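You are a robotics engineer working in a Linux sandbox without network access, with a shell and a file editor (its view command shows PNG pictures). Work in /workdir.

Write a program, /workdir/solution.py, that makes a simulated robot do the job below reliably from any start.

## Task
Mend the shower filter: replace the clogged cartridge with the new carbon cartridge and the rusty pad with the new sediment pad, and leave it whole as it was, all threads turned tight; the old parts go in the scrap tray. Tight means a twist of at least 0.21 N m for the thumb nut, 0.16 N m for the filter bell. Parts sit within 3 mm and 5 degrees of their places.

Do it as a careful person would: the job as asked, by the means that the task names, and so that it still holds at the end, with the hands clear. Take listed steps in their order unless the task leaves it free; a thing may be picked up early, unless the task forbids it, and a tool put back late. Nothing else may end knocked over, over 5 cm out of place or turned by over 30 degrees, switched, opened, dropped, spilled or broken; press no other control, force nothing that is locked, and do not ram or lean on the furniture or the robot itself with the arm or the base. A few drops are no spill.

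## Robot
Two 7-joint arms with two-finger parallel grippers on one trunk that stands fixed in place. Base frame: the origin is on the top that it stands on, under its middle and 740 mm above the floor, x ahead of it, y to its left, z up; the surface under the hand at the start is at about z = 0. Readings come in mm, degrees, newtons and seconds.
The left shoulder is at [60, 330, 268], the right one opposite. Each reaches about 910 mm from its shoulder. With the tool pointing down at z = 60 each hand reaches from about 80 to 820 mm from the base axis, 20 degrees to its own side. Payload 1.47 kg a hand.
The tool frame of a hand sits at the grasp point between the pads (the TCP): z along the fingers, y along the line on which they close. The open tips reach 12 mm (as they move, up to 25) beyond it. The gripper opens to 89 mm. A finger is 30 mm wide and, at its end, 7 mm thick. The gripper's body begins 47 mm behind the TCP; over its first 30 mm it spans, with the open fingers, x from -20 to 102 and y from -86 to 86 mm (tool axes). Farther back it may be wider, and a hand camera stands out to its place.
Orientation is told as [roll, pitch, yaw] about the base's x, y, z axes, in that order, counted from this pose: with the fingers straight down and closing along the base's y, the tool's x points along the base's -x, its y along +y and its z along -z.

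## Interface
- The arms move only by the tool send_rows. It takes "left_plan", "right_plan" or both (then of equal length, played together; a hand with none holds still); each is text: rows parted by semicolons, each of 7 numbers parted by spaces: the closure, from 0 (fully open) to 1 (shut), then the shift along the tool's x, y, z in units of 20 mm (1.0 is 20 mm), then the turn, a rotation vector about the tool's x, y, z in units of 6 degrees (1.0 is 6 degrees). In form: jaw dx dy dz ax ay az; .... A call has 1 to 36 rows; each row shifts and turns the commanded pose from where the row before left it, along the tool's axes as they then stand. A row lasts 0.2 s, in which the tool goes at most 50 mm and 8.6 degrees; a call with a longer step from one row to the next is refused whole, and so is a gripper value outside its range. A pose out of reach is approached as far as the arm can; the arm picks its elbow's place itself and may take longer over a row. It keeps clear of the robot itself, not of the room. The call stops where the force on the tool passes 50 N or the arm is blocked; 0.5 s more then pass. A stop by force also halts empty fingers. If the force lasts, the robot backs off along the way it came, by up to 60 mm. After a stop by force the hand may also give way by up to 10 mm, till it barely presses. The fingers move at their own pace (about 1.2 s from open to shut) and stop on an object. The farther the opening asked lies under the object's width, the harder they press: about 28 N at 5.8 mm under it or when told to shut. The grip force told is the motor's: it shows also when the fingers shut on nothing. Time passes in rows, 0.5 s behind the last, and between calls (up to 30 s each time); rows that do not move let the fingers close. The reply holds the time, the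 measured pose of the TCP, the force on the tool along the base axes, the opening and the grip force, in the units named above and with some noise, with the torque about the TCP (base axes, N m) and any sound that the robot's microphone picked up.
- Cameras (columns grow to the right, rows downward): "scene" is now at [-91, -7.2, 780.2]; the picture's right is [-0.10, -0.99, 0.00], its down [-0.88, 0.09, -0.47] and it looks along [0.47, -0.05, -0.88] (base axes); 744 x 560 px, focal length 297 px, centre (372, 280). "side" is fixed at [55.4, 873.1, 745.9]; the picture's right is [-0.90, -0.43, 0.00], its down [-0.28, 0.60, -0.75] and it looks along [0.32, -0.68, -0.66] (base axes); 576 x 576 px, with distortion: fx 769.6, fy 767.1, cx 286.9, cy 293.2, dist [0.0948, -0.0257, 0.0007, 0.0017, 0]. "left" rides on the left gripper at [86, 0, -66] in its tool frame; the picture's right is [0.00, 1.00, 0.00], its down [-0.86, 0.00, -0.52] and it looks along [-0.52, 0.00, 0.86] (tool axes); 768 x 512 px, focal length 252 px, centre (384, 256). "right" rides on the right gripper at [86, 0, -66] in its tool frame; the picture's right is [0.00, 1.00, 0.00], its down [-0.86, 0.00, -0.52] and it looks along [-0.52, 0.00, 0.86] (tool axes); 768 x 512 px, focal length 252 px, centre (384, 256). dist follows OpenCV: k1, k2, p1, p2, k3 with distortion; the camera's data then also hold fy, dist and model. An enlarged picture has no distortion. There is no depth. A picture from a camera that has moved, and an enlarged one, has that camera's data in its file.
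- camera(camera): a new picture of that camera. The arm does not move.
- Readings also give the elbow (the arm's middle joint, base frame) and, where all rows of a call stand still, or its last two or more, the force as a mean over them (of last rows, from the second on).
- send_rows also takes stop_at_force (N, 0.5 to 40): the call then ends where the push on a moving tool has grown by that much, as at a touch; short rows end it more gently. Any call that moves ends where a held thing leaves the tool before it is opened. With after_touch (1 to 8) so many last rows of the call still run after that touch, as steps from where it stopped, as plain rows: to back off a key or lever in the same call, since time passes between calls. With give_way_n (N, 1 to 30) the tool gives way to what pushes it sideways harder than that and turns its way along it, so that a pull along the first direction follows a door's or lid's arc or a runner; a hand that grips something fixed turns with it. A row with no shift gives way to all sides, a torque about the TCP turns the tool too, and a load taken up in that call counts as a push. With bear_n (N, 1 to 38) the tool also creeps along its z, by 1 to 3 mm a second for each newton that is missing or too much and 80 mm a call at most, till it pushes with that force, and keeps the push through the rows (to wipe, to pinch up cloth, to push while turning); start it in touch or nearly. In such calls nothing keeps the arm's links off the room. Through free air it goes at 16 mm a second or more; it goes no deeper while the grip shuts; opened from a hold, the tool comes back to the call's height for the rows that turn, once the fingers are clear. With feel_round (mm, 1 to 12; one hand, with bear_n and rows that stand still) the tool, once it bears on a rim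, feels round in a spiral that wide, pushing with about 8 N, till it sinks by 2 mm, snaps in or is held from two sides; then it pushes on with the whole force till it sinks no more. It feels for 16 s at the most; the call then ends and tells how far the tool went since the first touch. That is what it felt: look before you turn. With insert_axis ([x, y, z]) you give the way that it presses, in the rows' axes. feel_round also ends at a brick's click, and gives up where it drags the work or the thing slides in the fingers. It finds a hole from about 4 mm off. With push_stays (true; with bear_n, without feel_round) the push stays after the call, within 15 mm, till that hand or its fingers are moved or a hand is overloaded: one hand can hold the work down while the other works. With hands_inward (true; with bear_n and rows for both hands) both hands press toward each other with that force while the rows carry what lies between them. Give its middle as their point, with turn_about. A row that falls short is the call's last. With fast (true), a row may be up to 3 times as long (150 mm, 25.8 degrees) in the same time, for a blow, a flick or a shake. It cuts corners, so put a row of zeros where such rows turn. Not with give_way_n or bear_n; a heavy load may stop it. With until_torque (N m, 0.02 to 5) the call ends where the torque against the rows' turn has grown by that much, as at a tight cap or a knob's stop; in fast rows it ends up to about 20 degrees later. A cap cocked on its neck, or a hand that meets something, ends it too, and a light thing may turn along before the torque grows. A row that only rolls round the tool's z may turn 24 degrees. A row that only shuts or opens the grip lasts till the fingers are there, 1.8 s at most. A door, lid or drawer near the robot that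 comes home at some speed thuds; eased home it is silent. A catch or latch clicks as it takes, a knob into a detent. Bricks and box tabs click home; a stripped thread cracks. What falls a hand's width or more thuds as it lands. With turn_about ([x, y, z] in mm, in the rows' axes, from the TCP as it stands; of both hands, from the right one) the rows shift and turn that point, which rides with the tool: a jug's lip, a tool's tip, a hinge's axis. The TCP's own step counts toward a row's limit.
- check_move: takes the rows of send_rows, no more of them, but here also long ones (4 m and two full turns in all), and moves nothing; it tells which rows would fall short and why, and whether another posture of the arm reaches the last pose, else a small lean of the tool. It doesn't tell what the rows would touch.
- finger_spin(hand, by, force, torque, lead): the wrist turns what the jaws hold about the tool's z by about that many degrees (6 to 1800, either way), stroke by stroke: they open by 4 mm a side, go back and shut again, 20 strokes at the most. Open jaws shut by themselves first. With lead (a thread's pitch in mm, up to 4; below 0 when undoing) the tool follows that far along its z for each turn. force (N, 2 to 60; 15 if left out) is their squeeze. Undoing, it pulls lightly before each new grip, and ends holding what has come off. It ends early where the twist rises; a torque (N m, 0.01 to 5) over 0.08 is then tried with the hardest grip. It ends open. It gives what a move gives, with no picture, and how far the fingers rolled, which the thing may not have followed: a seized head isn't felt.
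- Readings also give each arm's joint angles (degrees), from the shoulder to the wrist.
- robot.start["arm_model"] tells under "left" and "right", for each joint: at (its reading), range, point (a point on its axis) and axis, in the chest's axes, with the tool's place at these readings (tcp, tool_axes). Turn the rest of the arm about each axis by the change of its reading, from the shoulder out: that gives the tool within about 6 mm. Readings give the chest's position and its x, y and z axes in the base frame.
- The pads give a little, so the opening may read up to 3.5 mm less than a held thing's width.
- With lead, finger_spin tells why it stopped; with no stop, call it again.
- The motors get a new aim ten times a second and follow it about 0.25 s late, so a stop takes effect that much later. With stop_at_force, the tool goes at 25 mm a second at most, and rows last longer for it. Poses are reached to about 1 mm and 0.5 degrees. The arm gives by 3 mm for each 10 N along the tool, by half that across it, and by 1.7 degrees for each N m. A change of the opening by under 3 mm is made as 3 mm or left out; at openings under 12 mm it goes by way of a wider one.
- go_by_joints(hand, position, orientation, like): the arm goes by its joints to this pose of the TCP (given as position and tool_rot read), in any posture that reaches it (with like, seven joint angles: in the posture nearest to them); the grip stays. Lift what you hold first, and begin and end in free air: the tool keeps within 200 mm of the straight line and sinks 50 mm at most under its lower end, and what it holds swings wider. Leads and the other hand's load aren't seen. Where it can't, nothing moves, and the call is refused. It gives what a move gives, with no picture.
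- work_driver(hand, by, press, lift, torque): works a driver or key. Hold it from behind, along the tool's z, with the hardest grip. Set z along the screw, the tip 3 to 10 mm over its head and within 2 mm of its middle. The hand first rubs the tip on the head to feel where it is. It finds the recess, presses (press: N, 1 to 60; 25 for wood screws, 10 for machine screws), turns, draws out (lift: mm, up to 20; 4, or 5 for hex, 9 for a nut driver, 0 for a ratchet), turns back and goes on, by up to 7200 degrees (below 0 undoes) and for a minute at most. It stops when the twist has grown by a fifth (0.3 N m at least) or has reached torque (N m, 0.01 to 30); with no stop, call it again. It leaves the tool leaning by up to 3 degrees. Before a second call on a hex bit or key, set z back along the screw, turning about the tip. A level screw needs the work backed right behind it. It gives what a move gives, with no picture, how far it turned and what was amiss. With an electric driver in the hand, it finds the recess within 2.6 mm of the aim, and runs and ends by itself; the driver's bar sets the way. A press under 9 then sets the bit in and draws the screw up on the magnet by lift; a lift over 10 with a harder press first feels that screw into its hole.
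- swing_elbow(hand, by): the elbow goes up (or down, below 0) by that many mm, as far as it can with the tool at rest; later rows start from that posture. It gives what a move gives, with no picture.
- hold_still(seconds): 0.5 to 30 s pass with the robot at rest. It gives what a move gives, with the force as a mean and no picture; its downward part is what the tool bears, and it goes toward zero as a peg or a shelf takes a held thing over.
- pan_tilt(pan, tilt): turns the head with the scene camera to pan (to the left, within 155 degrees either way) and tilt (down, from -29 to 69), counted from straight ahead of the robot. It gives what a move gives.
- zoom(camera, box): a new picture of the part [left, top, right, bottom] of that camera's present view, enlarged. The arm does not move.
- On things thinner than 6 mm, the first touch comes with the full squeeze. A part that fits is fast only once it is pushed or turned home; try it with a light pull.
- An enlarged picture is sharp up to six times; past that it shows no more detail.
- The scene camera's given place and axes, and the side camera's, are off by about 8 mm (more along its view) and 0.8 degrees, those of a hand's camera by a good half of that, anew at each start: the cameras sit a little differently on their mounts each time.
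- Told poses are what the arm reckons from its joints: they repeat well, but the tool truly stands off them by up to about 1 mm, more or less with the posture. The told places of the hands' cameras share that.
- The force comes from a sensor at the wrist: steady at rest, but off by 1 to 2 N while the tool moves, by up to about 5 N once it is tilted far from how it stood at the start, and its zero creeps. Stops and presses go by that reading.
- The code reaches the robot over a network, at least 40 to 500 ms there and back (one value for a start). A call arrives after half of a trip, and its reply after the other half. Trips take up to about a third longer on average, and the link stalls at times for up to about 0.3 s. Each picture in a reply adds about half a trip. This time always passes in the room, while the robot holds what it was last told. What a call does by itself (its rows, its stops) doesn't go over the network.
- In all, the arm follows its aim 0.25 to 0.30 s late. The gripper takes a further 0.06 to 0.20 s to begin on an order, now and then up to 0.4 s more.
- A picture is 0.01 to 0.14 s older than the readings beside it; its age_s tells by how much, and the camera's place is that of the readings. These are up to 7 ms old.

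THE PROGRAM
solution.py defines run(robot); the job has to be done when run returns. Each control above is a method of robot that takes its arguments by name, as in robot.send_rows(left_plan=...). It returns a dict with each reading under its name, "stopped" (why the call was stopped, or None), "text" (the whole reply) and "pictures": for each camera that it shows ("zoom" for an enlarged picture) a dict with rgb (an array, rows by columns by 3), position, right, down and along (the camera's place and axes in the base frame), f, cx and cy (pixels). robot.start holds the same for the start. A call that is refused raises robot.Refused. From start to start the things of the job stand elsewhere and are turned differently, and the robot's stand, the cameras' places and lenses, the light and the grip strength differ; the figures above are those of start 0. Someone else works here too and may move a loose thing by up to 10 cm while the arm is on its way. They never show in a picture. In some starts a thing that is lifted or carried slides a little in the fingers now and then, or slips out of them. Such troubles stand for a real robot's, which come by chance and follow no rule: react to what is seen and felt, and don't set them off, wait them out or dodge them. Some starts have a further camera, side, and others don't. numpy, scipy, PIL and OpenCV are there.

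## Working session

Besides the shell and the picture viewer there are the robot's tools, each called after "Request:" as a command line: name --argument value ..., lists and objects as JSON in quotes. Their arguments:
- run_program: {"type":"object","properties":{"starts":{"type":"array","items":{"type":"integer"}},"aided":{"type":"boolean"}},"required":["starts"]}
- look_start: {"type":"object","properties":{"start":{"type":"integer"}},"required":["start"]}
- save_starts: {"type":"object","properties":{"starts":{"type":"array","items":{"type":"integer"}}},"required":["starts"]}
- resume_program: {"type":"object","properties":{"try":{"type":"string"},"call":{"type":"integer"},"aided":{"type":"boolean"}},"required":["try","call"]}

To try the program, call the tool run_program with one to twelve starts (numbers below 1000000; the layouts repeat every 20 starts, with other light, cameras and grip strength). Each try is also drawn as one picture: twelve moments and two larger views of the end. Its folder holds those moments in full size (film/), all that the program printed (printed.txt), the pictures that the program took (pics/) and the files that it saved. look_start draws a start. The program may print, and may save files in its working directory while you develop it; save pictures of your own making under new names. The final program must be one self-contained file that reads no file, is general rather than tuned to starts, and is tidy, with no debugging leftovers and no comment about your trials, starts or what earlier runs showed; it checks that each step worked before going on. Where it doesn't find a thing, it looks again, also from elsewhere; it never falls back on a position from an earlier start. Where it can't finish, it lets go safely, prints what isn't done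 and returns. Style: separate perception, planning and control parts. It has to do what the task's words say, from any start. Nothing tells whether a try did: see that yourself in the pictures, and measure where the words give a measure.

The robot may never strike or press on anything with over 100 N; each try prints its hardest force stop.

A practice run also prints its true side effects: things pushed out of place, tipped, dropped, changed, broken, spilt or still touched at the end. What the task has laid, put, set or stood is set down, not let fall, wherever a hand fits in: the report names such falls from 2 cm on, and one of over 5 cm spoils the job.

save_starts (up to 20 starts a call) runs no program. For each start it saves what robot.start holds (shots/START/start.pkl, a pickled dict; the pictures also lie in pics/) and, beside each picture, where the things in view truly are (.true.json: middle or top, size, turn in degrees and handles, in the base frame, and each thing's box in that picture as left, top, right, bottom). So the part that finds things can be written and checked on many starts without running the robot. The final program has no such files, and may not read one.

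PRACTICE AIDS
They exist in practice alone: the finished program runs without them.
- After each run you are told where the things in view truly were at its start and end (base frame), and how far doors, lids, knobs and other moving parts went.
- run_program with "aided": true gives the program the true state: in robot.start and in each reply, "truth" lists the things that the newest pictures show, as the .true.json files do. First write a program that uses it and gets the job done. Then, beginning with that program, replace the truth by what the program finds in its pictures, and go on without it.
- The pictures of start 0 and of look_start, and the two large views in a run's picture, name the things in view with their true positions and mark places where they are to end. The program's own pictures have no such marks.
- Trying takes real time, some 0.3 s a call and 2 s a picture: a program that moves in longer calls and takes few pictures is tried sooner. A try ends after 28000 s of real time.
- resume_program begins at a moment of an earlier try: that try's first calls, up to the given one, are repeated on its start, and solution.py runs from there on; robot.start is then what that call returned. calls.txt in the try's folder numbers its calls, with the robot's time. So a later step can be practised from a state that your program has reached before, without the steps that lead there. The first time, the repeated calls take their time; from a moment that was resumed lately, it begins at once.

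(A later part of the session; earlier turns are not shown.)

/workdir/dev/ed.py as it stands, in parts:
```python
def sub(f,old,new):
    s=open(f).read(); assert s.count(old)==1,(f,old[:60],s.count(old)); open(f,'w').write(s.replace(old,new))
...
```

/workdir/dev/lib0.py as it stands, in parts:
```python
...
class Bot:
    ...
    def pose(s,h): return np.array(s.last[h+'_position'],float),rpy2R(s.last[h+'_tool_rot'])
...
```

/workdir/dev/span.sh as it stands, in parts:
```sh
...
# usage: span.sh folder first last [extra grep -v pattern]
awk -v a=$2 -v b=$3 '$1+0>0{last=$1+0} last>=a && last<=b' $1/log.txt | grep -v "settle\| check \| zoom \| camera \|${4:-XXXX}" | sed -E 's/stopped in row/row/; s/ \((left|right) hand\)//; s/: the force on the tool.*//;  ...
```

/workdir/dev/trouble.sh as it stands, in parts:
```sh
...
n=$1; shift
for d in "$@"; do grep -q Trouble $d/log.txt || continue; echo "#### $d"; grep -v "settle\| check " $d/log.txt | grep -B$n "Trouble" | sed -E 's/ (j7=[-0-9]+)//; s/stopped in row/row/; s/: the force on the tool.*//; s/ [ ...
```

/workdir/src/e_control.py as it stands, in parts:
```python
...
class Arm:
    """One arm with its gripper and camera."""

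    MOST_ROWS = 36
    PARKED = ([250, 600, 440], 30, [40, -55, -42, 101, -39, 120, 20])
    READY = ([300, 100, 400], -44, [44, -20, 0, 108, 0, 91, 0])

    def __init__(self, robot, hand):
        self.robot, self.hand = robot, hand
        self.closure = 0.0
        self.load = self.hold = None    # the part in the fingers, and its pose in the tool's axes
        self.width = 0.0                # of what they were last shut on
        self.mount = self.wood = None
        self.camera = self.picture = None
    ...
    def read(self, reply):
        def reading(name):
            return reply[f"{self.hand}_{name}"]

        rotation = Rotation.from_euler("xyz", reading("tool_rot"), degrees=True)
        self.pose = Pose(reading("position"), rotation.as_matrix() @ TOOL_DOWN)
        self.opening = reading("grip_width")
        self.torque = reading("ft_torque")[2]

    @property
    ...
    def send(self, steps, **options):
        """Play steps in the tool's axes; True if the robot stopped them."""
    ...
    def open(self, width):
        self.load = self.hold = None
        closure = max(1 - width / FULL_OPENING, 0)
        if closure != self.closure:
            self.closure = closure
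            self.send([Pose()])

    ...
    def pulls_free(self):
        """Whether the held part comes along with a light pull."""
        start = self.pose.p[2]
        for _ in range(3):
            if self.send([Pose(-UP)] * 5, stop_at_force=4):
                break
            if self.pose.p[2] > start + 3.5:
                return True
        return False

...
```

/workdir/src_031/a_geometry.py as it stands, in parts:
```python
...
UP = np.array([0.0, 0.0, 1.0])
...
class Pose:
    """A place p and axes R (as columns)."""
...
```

```bash
cd /workdir; sed -n 160,275p runs/037_start175/log.txt | grep -v "settle\| check " | sed -E 's/stopped in row/row/; s/ \((left|right) hand\)//; s/: the force on the tool.*//; s/ [0-9.]+s$//; s/fetch\///' | cut -c1-175
```

```text
169 unscrew/pulls_free t=255.1 l p=[177.1,-25.7,149.5] r=[0.3,-0.6,-114.6] F=[1.2,-3.5,-0.4] Tz=0.02 j7=122 w=29.9/28 STOP row 4
170 unscrew/open t=256.4 l p=[175.9,-23.7,149.4] r=[0.6,-0.3,-115.0] F=[0.2,-0.1,0.3] Tz=0.0 j7=122 w=46.1/0  
171 unscrew/roll_to/roll t=259.6 l p=[175.6,-23.8,149.7] r=[-0.3,-0.5,-25.6] F=[0.3,-0.4,0.2] Tz=0.01 j7=-137 w=46.1/0  
175 unscrew/grip t=264.4 l p=[178.8,-24.8,149.2] r=[-0.2,0.1,-24.5] F=[0.4,-0.2,0.3] Tz=0.02 j7=-136 w=29.9/28  
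176 unscrew/spin/roll t=268.0 l p=[177.6,-25.1,150.1] r=[-0.1,0.1,-114.5] F=[2.1,-1.9,3.1] Tz=-0.04 j7=124 w=29.9/28  
177 unscrew/pulls_free t=269.1 l p=[177.1,-25.0,150.2] r=[0.2,0.0,-114.2] F=[2.0,-4.5,0.1] Tz=0.0 j7=124 w=29.9/28 STOP row 2
178 unscrew/open t=271.3 l p=[177.5,-25.1,150.1] r=[-0.3,0.0,-114.2] F=[0.1,-0.1,0.1] Tz=0.0 j7=124 w=46.1/0  
179 unscrew/roll_to/roll t=274.4 l p=[176.7,-23.8,150.5] r=[0.0,0.2,-25.6] F=[0.2,-0.3,0.2] Tz=0.0 j7=-137 w=46.1/0  
183 unscrew/grip t=279.4 l p=[178.0,-24.7,150.7] r=[0.2,-0.2,-24.9] F=[0.6,0.8,0.6] Tz=0.0 j7=-136 w=29.5/28  
184 unscrew/spin/roll t=282.9 l p=[177.3,-24.5,151.3] r=[0.4,-0.4,-114.5] F=[0.4,0.2,6.5] Tz=-0.04 j7=122 w=29.5/28  
185 unscrew/pulls_free t=284.4 l p=[177.4,-24.4,151.3] r=[0.3,-0.6,-114.5] F=[0.5,-3.9,-0.9] Tz=-0.02 j7=122 w=29.5/28 STOP row 4
186 unscrew/open t=285.7 l p=[176.8,-23.1,151.6] r=[0.3,-0.7,-114.5] F=[0.4,-0.3,0.2] Tz=-0.01 j7=122 w=45.7/0  
187 unscrew/roll_to/roll t=288.8 l p=[177.2,-22.6,151.6] r=[-0.6,-0.3,-25.7] F=[0.3,-0.2,0.1] Tz=0.0 j7=-137 w=45.7/0  
189 unscrew/grip t=291.5 l p=[179.0,-24.9,151.2] r=[0.2,-0.2,-24.6] F=[1.1,1.2,0.6] Tz=0.01 j7=-136 w=29.5/28  
190 unscrew/spin/roll t=295.0 l p=[177.0,-24.7,151.3] r=[0.8,-0.5,-114.3] F=[0.6,-1.6,4.4] Tz=0.0 j7=123 w=29.5/28  
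191 unscrew/pulls_free t=296.3 l p=[176.7,-24.7,151.4] r=[0.9,-0.6,-114.1] F=[2.3,-2.0,0.1] Tz=-0.01 j7=123 w=29.5/28 STOP row 3
192 unscrew/open t=297.6 l p=[175.8,-24.2,151.3] r=[0.4,-0.2,-114.5] F=[0.3,-0.4,0.3] Tz=0.0 j7=123 w=45.7/0  
193 unscrew/roll_to/roll t=300.8 l p=[175.6,-24.2,151.7] r=[-0.4,-0.4,-25.6] F=[0.3,-0.3,0.1] Tz=0.0 j7=-137 w=45.7/0  
196 unscrew/grip t=304.5 l p=[178.8,-24.8,152.5] r=[0.0,0.2,-24.8] F=[0.5,-0.4,0.4] Tz=0.0 j7=-136 w=29.2/28  
197 unscrew/spin/roll t=308.0 l p=[177.2,-24.7,152.3] r=[0.3,-0.3,-114.2] F=[0.9,-2.2,3.4] Tz=0.0 j7=124 w=29.2/28  
198 unscrew/pulls_free t=309.3 l p=[177.1,-24.7,153.1] r=[0.7,-0.6,-114.0] F=[1.9,-4.2,0.0] Tz=0.0 j7=123 w=29.2/27 STOP row 3
199 unscrew/open t=311.0 l p=[177.2,-24.7,152.9] r=[0.7,-0.7,-114.0] F=[0.5,-0.4,0.1] Tz=0.0 j7=123 w=46.4/0  
200 unscrew/roll_to/roll t=314.1 l p=[176.5,-22.9,152.8] r=[-0.1,0.0,-25.9] F=[0.3,-0.4,0.1] Tz=0.01 j7=-137 w=46.4/0  
204 unscrew/grip t=319.0 l p=[178.6,-25.0,152.8] r=[-0.1,0.0,-25.2] F=[0.3,-0.1,0.4] Tz=-0.01 j7=-136 w=28.8/27  
205 unscrew/spin/roll t=322.6 l p=[177.4,-24.4,152.5] r=[0.5,-0.1,-114.7] F=[0.5,-0.2,4.8] Tz=0.0 j7=123 w=28.8/27  
206 unscrew/pulls_free t=324.0 l p=[177.3,-24.2,152.5] r=[0.6,-0.4,-114.8] F=[0.5,-1.6,0.1] Tz=-0.01 j7=123 w=28.8/26 STOP row 4
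207 unscrew/open t=325.5 l p=[176.4,-23.2,152.6] r=[0.1,-0.5,-114.8] F=[0.3,-0.4,0.3] Tz=0.0 j7=122 w=45.7/0  
208 unscrew/roll_to/roll t=328.6 l p=[176.4,-23.6,152.6] r=[-0.2,-0.1,-25.7] F=[0.4,-0.4,0.1] Tz=-0.01 j7=-137 w=45.7/0  
212 unscrew/grip t=333.5 l p=[178.5,-24.7,154.5] r=[-0.2,-0.1,-24.8] F=[0.3,-0.5,0.2] Tz=0.0 j7=-136 w=28.1/26  
213 unscrew/spin/roll t=337.1 l p=[177.5,-24.5,154.5] r=[0.4,-0.6,-114.7] F=[1.1,0.1,4.9] Tz=-0.01 j7=122 w=28.1/26  
214 unscrew/pulls_free t=338.6 l p=[177.1,-24.3,154.6] r=[0.6,-0.8,-114.4] F=[0.8,-1.5,0.2] Tz=0.0 j7=122 w=28.1/26 STOP row 4
215 unscrew/open t=339.9 l p=[176.2,-24.2,154.5] r=[0.0,-0.4,-114.9] F=[0.4,-0.4,0.1] Tz=0.0 j7=122 w=46.1/0  
216 unscrew/roll_to/roll t=343.1 l p=[176.5,-23.8,154.6] r=[-0.5,-0.4,-25.3] F=[0.5,-0.3,0.0] Tz=-0.01 j7=-137 w=46.1/0  
218 unscrew/grip t=345.8 l p=[178.8,-24.4,154.7] r=[-0.1,0.2,-24.8] F=[0.3,-0.5,0.2] Tz=0.0 j7=-136 w=27.7/25  
219 unscrew/spin/roll t=349.3 l p=[177.1,-24.6,154.2] r=[0.4,-0.2,-114.6] F=[1.3,-1.8,4.1] Tz=-0.01 j7=123 w=27.7/25  
220 unscrew/pulls_free t=350.7 l p=[177.2,-24.5,154.3] r=[0.1,-0.5,-114.5] F=[0.7,-1.4,0.2] Tz=0.0 j7=123 w=27.7/25 STOP row 3
221 unscrew/open t=352.0 l p=[176.8,-23.2,154.2] r=[0.0,-0.1,-115.0] F=[0.2,-0.2,0.2] Tz=0.0 j7=123 w=46.1/0  
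222 unscrew/roll_to/roll t=355.1 l p=[176.7,-23.1,154.6] r=[0.0,-0.1,-25.1] F=[0.4,-0.4,0.1] Tz=0.0 j7=-136 w=46.1/0  
224 unscrew/grip t=357.8 l p=[178.2,-24.5,154.4] r=[0.0,-0.1,-24.8] F=[0.1,-0.3,0.2] Tz=0.0 j7=-136 w=28.1/26  
225 unscrew/spin/roll t=361.3 l p=[177.8,-24.0,154.3] r=[0.2,-0.8,-114.4] F=[0.8,-2.7,4.1] Tz=-0.01 j7=122 w=28.1/25  
226 unscrew/pulls_free t=362.8 l p=[177.7,-24.3,154.5] r=[0.3,-0.6,-114.4] F=[0.6,-1.6,0.1] Tz=0.0 j7=122 w=28.1/25 STOP row 4
227 unscrew/open t=364.1 l p=[176.7,-23.0,154.3] r=[0.3,-0.6,-114.5] F=[0.5,-0.3,0.2] Tz=0.0 j7=122 w=46.1/0  
228 unscrew/roll_to/roll t=367.2 l p=[176.5,-23.3,154.9] r=[-0.5,-0.1,-25.4] F=[0.5,-0.2,0.1] Tz=-0.01 j7=-137 w=46.1/0  
231 unscrew/grip t=371.0 l p=[178.8,-25.0,154.7] r=[0.0,0.0,-25.2] F=[0.4,-0.3,0.3] Tz=0.01 j7=-136 w=28.8/27  
232 unscrew/spin/roll t=374.5 l p=[177.1,-24.8,154.5] r=[0.2,-0.4,-114.6] F=[0.9,-2.6,2.9] Tz=0.0 j7=123 w=28.8/27  
233 unscrew/pulls_free t=375.9 l p=[176.9,-24.7,154.7] r=[0.5,-0.7,-114.8] F=[0.6,-2.7,0.1] Tz=0.0 j7=122 w=28.8/27 STOP row 3
234 unscrew/open t=377.4 l p=[176.4,-23.5,154.4] r=[0.5,-0.7,-114.8] F=[0.3,-0.3,0.0] Tz=0.01 j7=122 w=46.1/0  
235 unscrew/roll_to/roll t=380.5 l p=[176.6,-23.5,154.3] r=[-0.4,-0.3,-25.6] F=[0.2,-0.4,0.4] Tz=0.0 j7=-137 w=46.1/0  
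237 unscrew/grip t=383.2 l p=[178.4,-24.6,155.1] r=[0.0,0.3,-24.8] F=[0.6,-0.4,0.3] Tz=0.0 j7=-136 w=29.5/28  
238 unscrew/spin/roll t=386.7 l p=[177.1,-24.6,155.2] r=[0.6,-0.5,-114.2] F=[1.4,-2.4,3.8] Tz=-0.01 j7=123 w=29.5/28  
239 unscrew/pulls_free t=388.0 l p=[177.1,-24.4,155.6] r=[0.5,-0.9,-114.0] F=[2.4,-3.9,0.1] Tz=0.0 j7=123 w=29.5/28 STOP row 3
240 unscrew/open t=389.7 l p=[177.1,-24.5,155.4] r=[0.5,-0.9,-113.9] F=[0.4,-0.3,0.2] Tz=0.0 j7=123 w=46.4/0  
PRINT Trouble: the thumb nut does not come off.
241 recover/get_clear/rise/feel_to t=391.5 l p=[176.5,-23.1,177.3] r=[0.4,-0.3,-114.6] F=[0.2,-0.4,0.2] Tz=0.0 j7=122 w=46.4/0  
242 recover/survey/open t=393.0 l p=[176.5,-23.1,177.0] r=[0.4,-0.2,-114.6] F=[0.3,-0.4,0.3] Tz=-0.01 j7=122 w=88.9/0  
244 recover/survey/visit/travel/move t=400.1 l p=[221.1,0.4,400.3] r=[-0.2,0.1,-0.2] F=[0.4,-0.2,0.1] Tz=0.0 j7=-117 w=88.9/0  
246 recover/survey/look t=402.1 l p=[219.8,-0.3,399.9] r=[-0.2,0.1,0.0] F=[0.4,-0.2,0.2] Tz=0.0 j7=-116 w=88.9/0  
247 camera recover/survey/look
248 zoom recover/survey/search_head/zoom
   FINDHEAD ok sup 0.85 p [178.8,-24.7,0.4] yaw 80.9 err [0.8,-0.7,0.4] Ttilt 0 Tyaw -99.0
   TRAY ok sup 0.93 p [283.4,-193.5,-0.0] yaw 94.8 err [-0.6,-0.5,-0.0] Ttilt 0 Tyaw -85.0
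249 zoom recover/survey/search_part/measure/zoom
   PART new carbon cartridge ok sup 0.92 foot [263.2,128.3,7.6] freez 7.6 freetilt 0.2 tilt 0.0 col [-0.43,0.56,-0.49] err [0.2,-0.7,-0.4] Ttilt 0 Tyaw -102.0
250 zoom recover/survey/search_part/measure/zoom
   PART new sediment pad ok sup 0.99 foot [345.4,92.4,6.3] freez 6.3 freetilt 13.9 tilt 13.9 col [-0.08,0.15,0.13] err [-0.1,-0.5,0.1] Ttilt 14 Tyaw 82.0
251 zoom recover/survey/search_part/measure/zoom
   PART filter bell ok sup 0.80 foot [309.8,-20.3,0.1] freez -0.0 freetilt 0.1 tilt 0.0 col [-0.08,0.14,0.06] err [-0.2,-0.3,-0.4] Ttilt 0 Tyaw 167.0
   BOARD ok sup 0.88 p [290.3,156.5,-0.0] yaw -0.2 err [-1.7,-1.5,-0.0] Ttilt 0 Tyaw -88.0
==== thumb nut -> aside (call 251)
254 open t=408.9 l p=[219.8,-0.7,399.8] r=[0.2,0.0,-0.1] F=[0.5,-0.4,0.1] Tz=-0.01 j7=-116 w=46.1/0  
255 travel/move t=411.7 l p=[178.7,-24.0,189.0] r=[0.2,0.2,75.1] F=[0.3,-0.4,0.0] Tz=-0.01 j7=-38 w=46.1/0  
259 zoom look_at/measure/zoom
   PART thumb nut ok sup 0.99 foot [177.8,-24.3,123.7] freez 123.4 freetilt 1.4 tilt 0.0 col [-0.1,0.15,-0.39] err [-0.2,-0.3,0.7] Ttilt 0 Tyaw -80.0
263 feel_to t=420.5 l p=[177.7,-24.4,151.1] r=[0.0,0.1,74.8] F=[0.5,-0.7,0.1] Tz=0.01 j7=-38 w=46.1/0  
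266 unscrew/roll_to/roll t=422.8 l p=[177.6,-24.5,151.6] r=[0.0,-0.1,-25.2] F=[0.6,-0.2,0.1] Tz=0.0 j7=-135 w=46.1/0  
267 unscrew/grip t=424.3 l p=[177.6,-24.5,151.5] r=[0.0,-0.1,-25.2] F=[0.6,-0.2,0.2] Tz=0.0 j7=-135 w=29.5/28  
268 unscrew/pulls_free t=426.0 l p=[177.5,-24.4,156.7] r=[-0.1,-0.1,-25.2] F=[0.6,-0.2,-0.3] Tz=-0.01 j7=-135 w=29.5/28  
269 rise/feel_to t=427.8 l p=[177.9,-24.0,180.1] r=[-0.1,-0.1,-25.2] F=[0.6,-0.2,-0.1] Tz=-0.01 j7=-135 w=29.5/28  
271 deliver/carry/travel/move t=432.0 l p=[319.7,270.7,179.9] r=[0.4,0.0,94.9] F=[0.6,-0.4,-0.1] Tz=0.01 j7=-68 w=29.5/28  
274 zoom deliver/carry/look_at_load/zoom
   PART thumb nut ok sup 0.96 foot [320.6,270.0,151.8] freez 151.3 freetilt 1.0 tilt 0.2 col [-0.08,0.08,-1.16] err [0.6,-0.0,-0.2] Ttilt 0 Tyaw 41.0
275 deliver/set_down/lower/feel_to t=441.6 l p=[319.5,270.4,33.8] r=[-0.1,0.1,94.8] F=[0.7,-0.1,-0.1] Tz=0.01 j7=-69 w=29.5/28  
276 deliver/set_down/lower/feel_to t=443.5 l p=[321.2,270.1,28.1] r=[-0.2,-0.4,94.8] F=[0.8,-0.4,0.3] Tz=0.0 j7=-68 w=29.5/28 STOP row 6
277 deliver/release/open t=444.8 l p=[320.2,270.4,28.2] r=[-0.2,-0.4,94.8] F=[0.7,-0.4,0.0] Tz=0.0 j7=-68 w=45.7/0  
278 deliver/release/move t=445.8 l p=[319.8,270.7,73.0] r=[-0.3,-0.4,94.8] F=[1.0,-0.5,0.1] Tz=0.01 j7=-68 w=45.7/0  
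279 deliver/release t=446.7 l p=[320.1,270.4,73.6] r=[-0.2,-0.4,94.8] F=[0.8,-0.5,-0.1] Tz=-0.01 j7=-68 w=45.7/0  
280 zoom deliver/release/look_at/measure/zoom
   PART thumb nut ok sup 1.00 foot [321.1,270.0,-0.2] freez -0.4 freetilt 0.8 tilt 0.0 col [-0.09,0.13,-0.4] err [0.1,-0.0,-0.2] Ttilt 0 Tyaw 41.0
281 deliver/release/rise/move t=448.6 l p=[320.8,270.7,176.3] r=[-0.1,-0.5,94.8] F=[0.7,-0.3,-0.1] Tz=-0.01 j7=-68 w=45.7/0  
```

```bash
cd /workdir; for d in runs/031_start16[0-3] runs/03[67]*; do echo "$d $(awk '/^====/{if(n)printf "%s:%d ", k, n; k=$3; n=0} /unscrew\/pulls_free/{n++} END{print ""}' $d/log.txt)"; done; grep "pulls_free" runs/031_start160/log.txt | head -14 | cut -c1-220;  grep -B1 "pulls_free" runs/037_start177/log.txt | grep -v "^--" | head -30 | cut -c1-140
```

```text
runs/031_start160 bell:4 nut:8 
runs/031_start161 bell:5 nut:9 
runs/031_start162 bell:5 nut:9 
runs/031_start163 bell:5 nut:9 
runs/036_start170 bell:5 nut:9 
runs/036_start171 bell:5 nut:10 
runs/036_start173 bell:6 nut:15 
runs/036_start174 bell:5 nut:9 
runs/037_start175 bell:5 nut:16 nut:1 
runs/037_start176 bell:5 nut:10 
runs/037_start177 bell:6 nut:15 
runs/037_start178 bell:5 nut:9 
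79 fetch/unscrew/pulls_free t=113.5 l p=[205.3,23.8,177.4] r=[0.2,-0.7,-108.1] F=[2.6,-4.3,-1.3] Tz=-0.03 j7=122 w=33.9/28 STOP stopped in row 5 (left hand): the force on the tool changed by as much as was asked; the com
85 fetch/unscrew/pulls_free t=126.6 l p=[205.0,23.2,179.4] r=[0.2,0.0,-108.0] F=[-0.2,-0.4,-0.6] Tz=-0.03 j7=123 w=33.9/29 STOP stopped in row 3 (left hand): the force on the tool changed by as much as was asked; the com
90 fetch/unscrew/pulls_free t=138.0 l p=[205.3,23.7,181.2] r=[0.4,0.0,-108.2] F=[-0.4,1.2,-0.7] Tz=-0.02 j7=122 w=33.9/28 STOP stopped in row 4 (left hand): the force on the tool changed by as much as was asked; the comm
95 fetch/unscrew/pulls_free t=149.8 l p=[205.4,23.7,188.3] r=[0.1,0.2,-107.9] F=[0.1,-0.5,-1.2] Tz=-0.02 j7=123 w=33.6/28  
131 fetch/unscrew/pulls_free t=209.5 l p=[206.3,23.8,144.8] r=[0.3,-0.3,-104.9] F=[0.4,-4.5,-0.3] Tz=0.0 j7=133 w=28.8/28 STOP stopped in row 5 (left hand): the force on the tool changed by as much as was asked; the comm
138 fetch/unscrew/pulls_free t=223.9 l p=[205.6,25.5,145.9] r=[-0.1,0.3,-104.9] F=[-1.9,1.5,0.1] Tz=-0.04 j7=133 w=28.5/26 STOP stopped in row 5 (left hand): the force on the tool changed by as much as was asked; the com
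144 fetch/unscrew/pulls_free t=236.7 l p=[206.8,24.9,146.1] r=[0.2,0.4,-105.0] F=[0.1,0.8,-0.1] Tz=-0.02 j7=134 w=28.0/26 STOP stopped in row 4 (left hand): the force on the tool changed by as much as was asked; the comm
152 fetch/unscrew/pulls_free t=252.0 l p=[206.1,24.6,146.9] r=[0.1,0.2,-105.1] F=[-2.0,0.1,0.4] Tz=0.0 j7=133 w=28.0/24 STOP stopped in row 3 (left hand): the force on the tool changed by as much as was asked; the comman
158 fetch/unscrew/pulls_free t=264.8 l p=[206.2,24.5,148.1] r=[0.3,-0.1,-104.9] F=[-2.3,0.4,0.0] Tz=-0.03 j7=133 w=28.0/25 STOP stopped in row 4 (left hand): the force on the tool changed by as much as was asked; the com
163 fetch/unscrew/pulls_free t=276.1 l p=[206.0,24.5,149.0] r=[0.4,-0.1,-105.1] F=[-0.8,-0.4,-0.2] Tz=-0.01 j7=132 w=27.5/25 STOP stopped in row 3 (left hand): the force on the tool changed by as much as was asked; the c
168 fetch/unscrew/pulls_free t=287.7 l p=[206.4,24.6,149.6] r=[0.3,-0.2,-105.0] F=[-1.6,0.3,0.0] Tz=-0.01 j7=132 w=27.5/25 STOP stopped in row 4 (left hand): the force on the tool changed by as much as was asked; the com
174 fetch/unscrew/pulls_free t=300.9 l p=[206.0,24.6,157.3] r=[0.3,-0.1,-105.1] F=[0.1,-0.2,0.0] Tz=0.0 j7=131 w=27.5/25  
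83 fetch/unscrew/spin/roll t=102.2 l p=[177.8,6.7,177.7] r=[-0.2,0.1,-112.0] F=[1.5,-1.5,4.6] Tz=-0.04 j7=123 w=33.9/28  
84 fetch/unscrew/pulls_free t=103.8 l p=[177.8,6.7,177.7] r=[-0.2,0.1,-111.9] F=[0.4,-2.9,-0.9] Tz=-0.01 j7=123 w=33.9/27 STOP stopped in ro
91 fetch/unscrew/spin/roll t=116.7 l p=[177.6,6.2,179.7] r=[0.3,0.0,-112.5] F=[1.9,-2.1,4.6] Tz=-0.02 j7=120 w=33.9/28  
92 fetch/unscrew/pulls_free t=118.1 l p=[176.7,6.5,179.7] r=[0.3,-0.1,-112.3] F=[0.0,-3.9,-0.5] Tz=0.02 j7=120 w=33.9/28 STOP stopped in row
99 fetch/unscrew/spin/roll t=131.4 l p=[176.6,5.4,181.0] r=[0.1,-0.6,-112.3] F=[1.8,-2.9,4.5] Tz=-0.05 j7=118 w=33.9/28  
100 fetch/unscrew/pulls_free t=132.8 l p=[176.1,5.6,181.0] r=[0.2,-0.7,-111.9] F=[1.5,-2.6,-0.4] Tz=-0.04 j7=118 w=33.9/28 STOP stopped in r
107 fetch/unscrew/spin/roll t=145.9 l p=[174.9,6.1,183.9] r=[0.2,-0.5,-112.0] F=[1.1,-0.8,6.1] Tz=-0.05 j7=117 w=33.9/28  
108 fetch/unscrew/pulls_free t=147.7 l p=[174.6,6.9,184.0] r=[0.4,-0.7,-112.0] F=[0.4,-0.8,0.6] Tz=0.0 j7=117 w=33.9/27 STOP stopped in row 
114 fetch/unscrew/spin/roll t=159.4 l p=[176.8,7.6,183.6] r=[0.2,-1.4,-112.2] F=[-0.9,-0.8,4.6] Tz=-0.04 j7=115 w=33.9/28  
115 fetch/unscrew/pulls_free t=161.9 l p=[176.9,8.8,186.8] r=[0.2,-1.4,-112.1] F=[0.1,0.0,-1.4] Tz=0.0 j7=115 w=33.9/28  
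116 fetch/unscrew/pulls_free t=164.5 l p=[176.8,8.7,191.6] r=[0.1,-1.4,-112.1] F=[0.0,0.0,-1.1] Tz=0.0 j7=115 w=33.9/27  
153 fetch/unscrew/spin/roll t=216.7 l p=[176.1,6.1,143.7] r=[0.0,-0.1,-115.0] F=[-0.2,-1.7,3.2] Tz=-0.02 j7=116 w=28.0/25  
154 fetch/unscrew/pulls_free t=218.1 l p=[176.0,6.2,143.7] r=[0.2,-0.1,-114.9] F=[0.9,-3.1,0.0] Tz=-0.02 j7=116 w=28.0/26 STOP stopped in ro
160 fetch/unscrew/spin/roll t=229.8 l p=[175.9,6.2,144.7] r=[0.3,-0.2,-114.9] F=[0.1,-1.4,5.5] Tz=-0.04 j7=115 w=28.0/25  
161 fetch/unscrew/pulls_free t=231.1 l p=[175.8,6.3,144.7] r=[0.2,-0.3,-114.8] F=[1.1,-2.5,-0.2] Tz=-0.01 j7=115 w=28.0/25 STOP stopped in r
168 fetch/unscrew/spin/roll t=244.1 l p=[176.4,7.2,145.9] r=[0.2,-0.2,-114.9] F=[-1.3,1.7,6.5] Tz=-0.04 j7=115 w=28.0/25  
169 fetch/unscrew/pulls_free t=245.7 l p=[176.4,7.2,145.9] r=[0.2,-0.3,-115.1] F=[0.4,-0.8,0.0] Tz=0.03 j7=115 w=28.0/25 STOP stopped in row
174 fetch/unscrew/spin/roll t=256.6 l p=[176.1,6.5,147.8] r=[0.5,0.1,-114.9] F=[-0.2,-0.8,3.5] Tz=-0.04 j7=116 w=27.6/25  
175 fetch/unscrew/pulls_free t=258.1 l p=[176.0,6.6,147.8] r=[0.5,0.1,-114.9] F=[0.5,-3.9,-0.5] Tz=0.0 j7=116 w=27.6/25 STOP stopped in row 
182 fetch/unscrew/spin/roll t=271.2 l p=[176.1,6.4,148.6] r=[0.2,0.0,-114.9] F=[1.7,1.5,5.5] Tz=-0.04 j7=116 w=27.6/25  
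183 fetch/unscrew/pulls_free t=273.1 l p=[176.0,6.5,148.6] r=[0.2,0.0,-114.6] F=[3.0,-1.1,-0.3] Tz=0.02 j7=116 w=27.6/25 STOP stopped in row
188 fetch/unscrew/spin/roll t=283.7 l p=[176.4,6.5,149.5] r=[0.1,-0.3,-114.4] F=[1.1,1.5,5.3] Tz=-0.03 j7=115 w=27.6/25  
189 fetch/unscrew/pulls_free t=285.6 l p=[176.3,6.6,149.5] r=[0.1,-0.3,-114.2] F=[1.8,-1.6,-0.7] Tz=0.03 j7=116 w=27.6/25 STOP stopped in ro
194 fetch/unscrew/spin/roll t=296.2 l p=[176.2,6.3,150.0] r=[-0.1,0.0,-114.9] F=[-0.1,-0.2,4.7] Tz=-0.03 j7=115 w=27.6/25  
195 fetch/unscrew/pulls_free t=297.4 l p=[176.1,6.4,150.0] r=[0.0,0.0,-114.8] F=[0.9,-3.0,-0.3] Tz=0.01 j7=115 w=27.6/24 STOP stopped in row
202 fetch/unscrew/spin/roll t=310.3 l p=[176.3,6.7,152.0] r=[0.0,-0.1,-114.9] F=[-0.9,-0.7,4.7] Tz=-0.03 j7=114 w=27.6/25  
203 fetch/unscrew/pulls_free t=311.6 l p=[176.2,6.8,152.0] r=[0.0,-0.2,-114.9] F=[0.3,-3.2,-0.9] Tz=0.0 j7=114 w=27.6/25 STOP stopped in row
210 fetch/unscrew/spin/roll t=324.5 l p=[176.2,6.7,151.0] r=[0.2,0.0,-114.2] F=[1.1,0.0,4.0] Tz=0.0 j7=115 w=27.6/25  
211 fetch/unscrew/pulls_free t=326.5 l p=[175.9,7.1,152.5] r=[-0.1,0.4,-114.7] F=[0.2,-0.4,-0.2] Tz=0.0 j7=115 w=27.6/25 STOP stopped in row
216 fetch/unscrew/spin/roll t=337.2 l p=[176.5,7.1,152.5] r=[0.1,-0.5,-114.5] F=[0.4,0.1,4.3] Tz=-0.01 j7=114 w=27.6/25  
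```

```bash
cd /workdir; cat dev/ed.py; python - <<'E'
exec(open('dev/ed.py').read())
sub(e,'''        self.torque = reading("ft_torque")[2]
''','''        self.push = reading("contact_force")[2]
        self.torque = reading("ft_torque")[2]
''')
sub(e,'''    MOST_ROWS = 36
''','''    MOST_ROWS = 36
    GIVE = 0.3    # mm for each newton along the tool
''')
sub(e,'''        """Whether the held part comes along with a light pull."""
        start = self.pose.p[2]
''','''        """Whether the held part comes along with a light pull, once any push is taken off."""
        start = self.pose.p[2]
        self.send([Pose(-UP * self.GIVE * np.clip(self.push, 0, 8))])
''')
E
f(){ sed -n $2,$3p $1/log.txt | grep -v "settle\| check \| zoom \| camera " | sed -E 's/stopped in row/row/; s/ \((left|right) hand\)//; s/: the force on the tool.*//; s/ [0-9.]+s$//; s/fetch\///; s/ j7=[-0-9]+//; s/ t=[0-9.]+//' | cut -c1-175; }; f runs/037_start175 440 505; echo; f runs/037_start176 500 600
```

```text
def sub(f,old,new):
    s=open(f).read(); assert s.count(old)==1,(f,old[:60],s.count(old)); open(f,'w').write(s.replace(old,new))
b,c,d,e,f=('/workdir/src/%s.py'%n for n in('b_things','c_perception','d_planning','e_control','f_job'))
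a='/workdir/src/a_geometry.py'
   PART rusty pad ok sup 0.99 foot [281.1,-159.9,3.6] freez 3.1 freetilt 0.6 tilt 0.0 col [0.27,-0.31,-0.24] err [0.1,0.1,-0.4] Ttilt 0 Tyaw -86.0
   PART clogged cartridge ok sup 0.95 foot [286.6,-226.6,5.1] freez 5.4 freetilt 0.3 tilt 0.0 col [0.03,-0.06,-0.2] err [-0.4,0.4,1.1] Ttilt 0 Tyaw -105.0
   PART mineral ring NONE sup 0.34 foot [220.3,153.1,6.0] freez 6.0 freetilt 17.1 tilt 17.1 col [-0.44,0.02,-0.24] err [8.6,7.4,-10.4] Ttilt 90 Tyaw 119.0
   TOPPLED mineral ring ok sup 0.95 mid [211.1,147.5,24.3] axis [-0.88,-0.48,0.01] err [0.1,-0.5,0.3] Ttilt 90 Tyaw 119.0
   BOARD ok sup 0.95 p [292.4,156.5,-0.0] yaw 1.6 err [0.4,-1.5,-0.0] Ttilt 0 Tyaw -88.0
EDGE mineral ring [211.0, 148.0, 24.0] tilt 90 seen 89 call 444
==== mineral ring -> on the filter (call 444)
447 open l p=[219.6,0.1,400.2] r=[-0.1,-0.3,0.1] F=[0.1,-0.3,0.1] Tz=-0.01 w=67.0/0  
448 travel/move l p=[210.5,149.0,177.5] r=[0.2,0.8,28.6] F=[0.1,-0.3,0.3] Tz=-0.01 w=67.0/0  
449 travel/feel_to l p=[212.2,146.8,87.4] r=[-0.3,0.8,28.5] F=[0.1,-0.4,0.4] Tz=-0.01 w=67.0/0  
   PART mineral ring ok sup 0.99 foot [218.2,151.6,23.3] freez 23.3 freetilt 89.8 tilt 89.8 col [-0.61,-0.0,-0.53] err [0.2,-0.3,-0.7] Ttilt 90 Tyaw 119.0
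459 feel_to l p=[210.3,147.0,41.6] r=[0.0,0.1,28.8] F=[0.1,-0.2,0.3] Tz=0.0 w=67.0/0  
460 grip l p=[210.2,147.2,41.6] r=[0.0,0.1,28.8] F=[0.1,-0.2,0.7] Tz=-0.01 w=50.0/28  
461 rise/move l p=[210.1,147.0,180.0] r=[0.0,0.1,28.8] F=[0.0,-0.2,0.0] Tz=0.01 w=50.0/26  
463 deliver/carry/travel/move l p=[209.5,146.1,207.5] r=[0.0,0.0,28.8] F=[0.0,-0.3,-0.1] Tz=0.0 w=50.0/27  
464 deliver/carry/travel/move l p=[186.0,123.2,207.3] r=[-0.1,54.9,70.1] F=[0.2,-0.3,-0.3] Tz=-0.02 w=50.0/28  
   PART mineral ring ok sup 0.98 foot [180.8,113.3,189.6] freez 189.5 freetilt 0.2 tilt 35.1 col [-0.55,0.14,0.04] err [0.3,-0.1,-0.8] Ttilt 35 Tyaw 160.0
467 deliver/set_down/lower/feel_to l p=[183.5,122.5,41.7] r=[-0.1,55.1,69.5] F=[0.2,-0.2,0.0] Tz=-0.02 w=50.0/28  
468 deliver/set_down/lower/feel_to l p=[184.6,122.6,32.0] r=[0.7,55.2,70.6] F=[0.5,-0.2,0.9] Tz=-0.01 w=50.0/28 STOP row 8
469 deliver/release/open l p=[184.5,122.6,32.0] r=[0.7,55.2,70.6] F=[0.3,-0.1,0.1] Tz=-0.02 w=67.0/0  
470 deliver/release/move l p=[184.7,123.4,77.0] r=[0.6,55.0,70.7] F=[0.3,-0.2,-0.2] Tz=-0.03 w=67.0/0  
471 deliver/release l p=[184.6,123.3,77.0] r=[0.7,55.2,70.6] F=[0.3,-0.2,0.1] Tz=-0.03 w=67.0/0  
   PART mineral ring ok sup 1.00 foot [180.8,113.9,0.6] freez 0.6 freetilt 0.4 tilt 0.0 col [-0.23,0.16,0.17] err [0.8,-1.1,0.6] Ttilt 0 Tyaw 161.0
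473 deliver/release/rise/move l p=[184.5,123.7,205.7] r=[0.5,55.3,70.7] F=[0.3,-0.1,0.3] Tz=-0.01 w=67.0/0  
476 travel/move l p=[180.4,113.4,204.9] r=[0.4,0.0,119.7] F=[0.0,-0.3,0.3] Tz=0.0 w=67.0/0  
477 travel/feel_to l p=[182.0,114.7,70.1] r=[-0.2,0.0,120.1] F=[0.2,-0.3,0.3] Tz=0.0 w=67.0/0  
   PART mineral ring NONE sup 0.06 foot [170.8,134.9,2.0] freez 2.0 freetilt 13.9 tilt 13.9 col [0.02,-0.08,-0.28] err [33.2,-65.5,1.7] Ttilt 0 Tyaw 162.0
   TOPPLED mineral ring NONE sup 0.08 mid [173.9,113.3,26.5] axis [0.88,-0.29,0.38] err [34.9,-85.7,18.5] Ttilt 0 Tyaw 162.0
PRINT Trouble: the mineral ring is not where it was expected.
480 recover/get_clear/rise/feel_to l p=[180.1,113.2,176.0] r=[-0.3,0.1,120.1] F=[0.1,-0.1,0.3] Tz=0.0 w=67.0/0  
481 recover/survey/open l p=[180.1,113.4,175.8] r=[-0.3,0.1,120.1] F=[0.1,-0.1,0.3] Tz=0.0 w=88.9/0  
483 recover/survey/visit/travel/move l p=[220.1,-0.3,400.9] r=[-0.1,0.3,-0.5] F=[0.1,-0.2,0.4] Tz=0.0 w=88.9/0  
487 recover/survey/look l p=[220.2,0.1,399.4] r=[-0.2,0.3,-0.1] F=[0.1,-0.4,0.4] Tz=-0.01 w=88.9/0  
   FINDHEAD ok sup 0.84 p [178.4,-24.8,0.9] yaw 80.9 err [0.4,-0.8,0.9] Ttilt 0 Tyaw -99.0
   TRAY ok sup 0.92 p [283.2,-193.7,-0.0] yaw 94.9 err [-0.8,-0.7,-0.0] Ttilt 0 Tyaw -85.0
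   PART new sediment pad ok sup 0.99 foot [344.8,92.2,7.0] freez 7.0 freetilt 14.2 tilt 14.2 col [-0.08,0.15,0.12] err [-0.7,-0.8,0.9] Ttilt 14 Tyaw 82.0
   PART filter bell ok sup 0.79 foot [309.5,-20.4,0.5] freez 0.3 freetilt 0.2 tilt 0.0 col [-0.09,0.14,0.02] err [-0.5,-0.4,-0.0] Ttilt 0 Tyaw 167.0
   PART thumb nut ok sup 0.99 foot [320.7,269.8,-0.5] freez 0.1 freetilt 1.4 tilt 0.0 col [-0.09,0.16,-0.13] err [-0.3,-0.2,-0.5] Ttilt 0 Tyaw 41.0
   PART rusty pad ok sup 0.99 foot [280.5,-160.1,3.9] freez 3.9 freetilt 0.1 tilt 0.0 col [0.27,-0.31,-0.23] err [-0.5,-0.1,-0.1] Ttilt 0 Tyaw -86.0
   PART clogged cartridge ok sup 0.95 foot [286.0,-226.9,5.3] freez 5.5 freetilt 0.3 tilt 0.0 col [0.03,-0.06,-0.21] err [-1.0,0.1,1.3] Ttilt 0 Tyaw -105.0
   PART mineral ring NONE sup 0.00 foot [170.7,102.9,1.1] freez 1.1 freetilt 14.0 tilt 14.0 col [-0.02,0.02,-0.02] err [29.8,-96.1,0.8] Ttilt 0 Tyaw 162.0

   PART new sediment pad NONE sup 0.23 foot [52.7,-283.9,4.8] freez 4.8 freetilt 13.5 tilt 13.5 col [-0.07,0.15,0.15] err [-94.4,-142.3,-13.3] Ttilt 90 Tyaw 91.0
   TOPPLED new sediment pad NONE sup 0.44 mid [60.5,-265.7,25.1] axis [-0.01,-0.92,0.4] err [-86.5,-122.7,1.1] Ttilt 90 Tyaw 91.0
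   PART new sediment pad NONE sup 0.47 foot [227.8,44.3,2.2] freez 2.2 freetilt 9.2 tilt 9.2 col [-0.05,0.12,-0.19] err [79.9,187.2,-15.8] Ttilt 90 Tyaw 91.0
   TOPPLED new sediment pad NONE sup 0.63 mid [224.4,56.2,29.5] axis [0.22,0.92,0.32] err [77.4,199.2,5.5] Ttilt 90 Tyaw 91.0
   PART new sediment pad NONE sup 0.90 foot [225.7,82.2,98.4] freez 98.4 freetilt 4.2 tilt 4.2 col [-0.46,0.14,0.15] err [78.8,225.6,80.4] Ttilt 90 Tyaw 91.0
   TOPPLED new sediment pad NONE sup 0.55 mid [225.6,83.8,21.3] axis [0.33,0.37,0.87] err [78.6,226.8,-2.7] Ttilt 90 Tyaw 91.0
   PART new sediment pad NONE sup 0.84 foot [225.3,81.8,99.8] freez 99.8 freetilt 4.8 tilt 4.8 col [-0.47,0.14,0.09] err [78.4,225.3,81.8] Ttilt 90 Tyaw 91.0
   TOPPLED new sediment pad NONE sup 0.43 mid [243.2,90.8,17.5] axis [0.07,0.48,0.87] err [96.2,233.8,-6.5] Ttilt 90 Tyaw 91.0
494 _on_edge/survey/visit/travel/move l p=[298.0,150.8,379.3] r=[0.0,0.4,83.3] F=[0.3,-0.2,0.5] Tz=0.01 w=88.8/0  
498 _on_edge/survey/look l p=[299.4,150.2,380.0] r=[0.0,0.3,83.2] F=[0.2,-0.1,0.4] Tz=0.01 w=88.8/0  
   PART new sediment pad NONE sup 0.24 foot [61.1,291.6,4.2] freez 4.2 freetilt 20.7 tilt 20.7 col [-0.06,0.12,0.15] err [-85.7,432.5,-14.2] Ttilt 90 Tyaw 91.0
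   TOPPLED new sediment pad NONE sup 0.61 mid [72.0,267.1,24.4] axis [0.01,0.92,0.38] err [-75.0,410.1,0.4] Ttilt 90 Tyaw 91.0
   PART new sediment pad NONE sup 0.29 foot [232.1,123.9,1.3] freez 1.3 freetilt 13.6 tilt 13.6 col [-0.04,0.13,0.34] err [86.2,265.9,-16.9] Ttilt 90 Tyaw 91.0
   TOPPLED new sediment pad ok sup 0.78 mid [260.8,101.3,26.2] axis [0.92,0.38,-0.03] err [113.8,244.3,2.2] Ttilt 90 Tyaw 91.0
   PART new sediment pad NONE sup 0.23 foot [97.8,308.5,4.6] freez 4.6 freetilt 15.6 tilt 15.6 col [-0.06,0.12,0.18] err [-49.0,449.9,-13.7] Ttilt 90 Tyaw 91.0
   TOPPLED new sediment pad NONE sup 0.52 mid [112.4,299.1,19.1] axis [-0.65,0.44,0.62] err [-34.6,442.1,-4.9] Ttilt 90 Tyaw 91.0
   PART new sediment pad NONE sup 0.29 foot [215.8,96.8,3.8] freez 3.8 freetilt 12.3 tilt 12.3 col [-0.21,0.15,0.19] err [67.9,238.9,-14.3] Ttilt 90 Tyaw 91.0
   TOPPLED new sediment pad NONE sup 0.59 mid [228.5,121.5,28.1] axis [0.59,0.81,-0.01] err [81.5,264.5,4.1] Ttilt 90 Tyaw 91.0
   PART new sediment pad ok sup 0.92 foot [228.2,85.2,93.3] freez 95.5 freetilt 7.5 tilt 0.0 col [-0.24,0.15,0.11] err [81.2,228.2,75.3] Ttilt 90 Tyaw 91.0
   BOARD ok sup 1.00 p [282.0,292.6,-0.0] yaw -10.9 err [1.0,-1.4,-0.0] Ttilt 0 Tyaw -101.0
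EDGE new sediment pad [147.0, -143.0, 24.0] tilt 90 seen 0 call 504
==== new sediment pad -> on the filter (call 504)
507 open l p=[299.4,150.2,379.9] r=[0.0,0.3,83.2] F=[0.1,-0.3,0.4] Tz=0.01 w=66.7/0  
508 travel/move l p=[228.3,85.6,177.7] r=[-0.3,-0.4,104.8] F=[0.4,0.2,0.3] Tz=0.02 w=66.7/0  
509 travel/feel_to l p=[228.4,84.9,163.5] r=[0.2,0.4,104.8] F=[0.1,-0.2,0.6] Tz=0.02 w=66.7/0  
   PART new sediment pad NONE sup 0.82 foot [227.5,85.1,91.8] freez 91.8 freetilt 0.5 tilt 0.5 col [-0.7,0.12,-0.28] err [80.5,228.1,73.8] Ttilt 90 Tyaw 91.0
   TOPPLED new sediment pad NONE sup 0.56 mid [193.3,99.2,27.8] axis [-0.8,-0.6,-0.01] err [46.3,242.2,3.8] Ttilt 90 Tyaw 91.0
PRINT Trouble: the new sediment pad is not where it was expected.
512 recover/get_clear/rise/feel_to l p=[228.2,85.1,178.4] r=[0.2,0.0,105.3] F=[0.6,-0.4,0.0] Tz=0.01 w=66.7/0  
513 recover/survey/open l p=[228.2,85.1,178.3] r=[0.2,0.0,105.3] F=[0.6,-0.4,0.1] Tz=0.01 w=88.8/0  
515 recover/survey/visit/travel/move l p=[218.8,-0.5,399.6] r=[-0.2,-0.2,-0.1] F=[0.7,-0.3,0.5] Tz=0.01 w=88.8/0  
517 recover/survey/look l p=[219.7,0.1,399.9] r=[0.3,0.0,0.0] F=[0.5,-0.5,0.3] Tz=0.01 w=88.8/0  
   FINDHEAD ok sup 0.92 p [228.6,83.8,1.0] yaw 111.7 err [0.6,-1.2,1.0] Ttilt 0 Tyaw -68.0
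   TRAY ok sup 0.93 p [279.5,-88.9,0.0] yaw 88.6 err [-0.5,-0.9,0.0] Ttilt 0 Tyaw -91.0
   PART filter bell ok sup 0.91 foot [256.8,-279.3,1.1] freez 0.7 freetilt 0.4 tilt 0.0 col [-0.07,0.13,0.34] err [-1.2,-0.3,0.6] Ttilt 0 Tyaw 159.0
   PART thumb nut ok sup 0.97 foot [317.6,168.8,-1.6] freez -2.1 freetilt 1.3 tilt 0.0 col [-0.09,0.16,-0.0] err [0.6,-1.2,-1.6] Ttilt 180 Tyaw -112.0
   PART rusty pad ok sup 0.98 foot [278.4,-125.3,3.8] freez 3.8 freetilt 1.2 tilt 0.0 col [0.34,-0.37,-0.32] err [-0.6,-1.3,-0.2] Ttilt 0 Tyaw -90.0
   PART clogged cartridge ok sup 0.81 foot [279.9,-55.5,5.1] freez 7.0 freetilt 1.7 tilt 0.0 col [0.05,-0.12,-0.49] err [-1.1,-0.5,1.1] Ttilt 0 Tyaw -90.0
   PART new sediment pad NONE sup 0.94 foot [226.1,82.6,96.9] freez 96.9 freetilt 3.8 tilt 3.8 col [-0.47,0.14,0.16] err [79.1,226.0,78.9] Ttilt 90 Tyaw 91.0
   TOPPLED new sediment pad NONE sup 0.65 mid [222.1,77.9,25.7] axis [0.67,0.67,0.32] err [75.1,220.9,1.7] Ttilt 90 Tyaw 91.0
   PART new sediment pad NONE sup 0.24 foot [61.4,281.6,5.1] freez 5.1 freetilt 13.7 tilt 13.7 col [-0.07,0.15,0.07] err [-84.9,425.8,-13.0] Ttilt 90 Tyaw 91.0
   TOPPLED new sediment pad NONE sup 0.48 mid [57.1,266.2,21.3] axis [0.09,0.92,0.38] err [-89.9,409.2,-2.7] Ttilt 90 Tyaw 91.0
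   PART new sediment pad NONE sup 0.27 foot [59.1,-283.2,5.5] freez 5.5 freetilt 15.9 tilt 15.9 col [-0.06,0.13,0.27] err [-86.9,-141.5,-12.7] Ttilt 90 Tyaw 91.0
   TOPPLED new sediment pad NONE sup 0.44 mid [59.6,-270.3,22.2] axis [-0.06,-0.79,0.61] err [-87.4,-127.3,-1.8] Ttilt 90 Tyaw 91.0
   PART new sediment pad NONE sup 0.29 foot [266.7,-343.5,5.0] freez 5.0 freetilt 15.2 tilt 15.2 col [-0.07,0.14,0.31] err [120.8,-199.3,-13.2] Ttilt 90 Tyaw 91.0
   TOPPLED new sediment pad NONE sup 0.73 mid [241.6,-323.9,24.1] axis [-0.96,-0.29,0.0] err [94.6,-180.9,0.1] Ttilt 90 Tyaw 91.0
   PART new sediment pad NONE sup 0.45 foot [226.1,45.5,-1.5] freez -1.5 freetilt 13.9 tilt 13.9 col [-0.04,0.12,-0.21] err [79.2,187.1,-19.7] Ttilt 90 Tyaw 91.0
   TOPPLED new sediment pad NONE sup 0.61 mid [221.2,56.6,32.0] axis [0.3,0.9,0.33] err [74.2,199.6,8.0] Ttilt 90 Tyaw 91.0
   PART new sediment pad NONE sup 0.95 foot [225.8,82.8,97.1] freez 97.1 freetilt 3.1 tilt 3.1 col [-0.46,0.14,0.12] err [79.0,226.0,79.1] Ttilt 90 Tyaw 91.0
   TOPPLED new sediment pad NONE sup 0.53 mid [228.4,83.6,16.2] axis [0.29,0.4,0.87] err [81.4,226.6,-7.8] Ttilt 90 Tyaw 91.0
   PART new sediment pad NONE sup 0.86 foot [224.7,82.6,100.0] freez 100.0 freetilt 5.6 tilt 5.6 col [-0.46,0.14,0.2] err [78.2,225.3,81.9] Ttilt 90 Tyaw 91.0
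   TOPPLED new sediment pad NONE sup 0.35 mid [252.6,104.2,19.6] axis [-0.3,-0.32,0.9] err [105.6,247.2,-4.4] Ttilt 90 Tyaw 91.0
532 recover/survey/visit/travel/move l p=[300.4,150.6,379.3] r=[0.1,0.2,83.2] F=[0.6,0.0,0.3] Tz=0.01 w=88.8/0  
534 recover/survey/look l p=[300.5,150.4,379.9] r=[0.0,0.1,83.1] F=[0.1,-0.2,0.2] Tz=0.01 w=88.8/0  
   PART new sediment pad ok sup 0.94 foot [227.9,85.4,93.2] freez 94.8 freetilt 7.5 tilt 0.0 col [-0.25,0.15,0.09] err [80.9,228.4,75.2] Ttilt 90 Tyaw 91.0
   BOARD ok sup 1.00 p [281.9,292.6,-0.0] yaw -10.9 err [0.9,-1.4,-0.0] Ttilt 0 Tyaw -101.0
==== new sediment pad -> on the filter (call 536)
539 open l p=[299.8,149.1,380.1] r=[0.0,0.1,83.1] F=[0.4,0.0,0.0] Tz=0.01 w=66.7/0  
540 travel/move l p=[228.1,87.0,177.7] r=[-0.2,-0.2,105.1] F=[0.5,0.1,0.5] Tz=0.02 w=66.7/0  
541 travel/feel_to l p=[228.0,85.2,163.1] r=[-0.1,-0.1,105.0] F=[0.3,-0.2,0.6] Tz=0.02 w=66.7/0  
   PART new sediment pad NONE sup 0.82 foot [227.7,85.3,92.0] freez 92.0 freetilt 0.4 tilt 0.4 col [-0.69,0.12,-0.24] err [80.7,228.3,74.0] Ttilt 90 Tyaw 91.0
   TOPPLED new sediment pad NONE sup 0.58 mid [193.2,100.3,25.5] axis [-0.81,-0.59,-0.01] err [46.2,243.3,1.5] Ttilt 90 Tyaw 91.0
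PRINT Trouble: the new sediment pad is not where it was expected.
543 recover/get_clear/rise/feel_to l p=[228.1,85.2,178.8] r=[-0.2,0.0,105.0] F=[0.6,-0.1,0.2] Tz=0.01 w=66.7/0  
544 recover/survey/open l p=[228.1,85.2,178.7] r=[-0.2,0.0,104.5] F=[0.4,-0.3,0.0] Tz=0.01 w=88.8/0  
546 recover/survey/visit/travel/move l p=[221.0,0.5,400.6] r=[-0.3,0.0,0.1] F=[0.5,-0.1,0.1] Tz=0.01 w=88.8/0  
```

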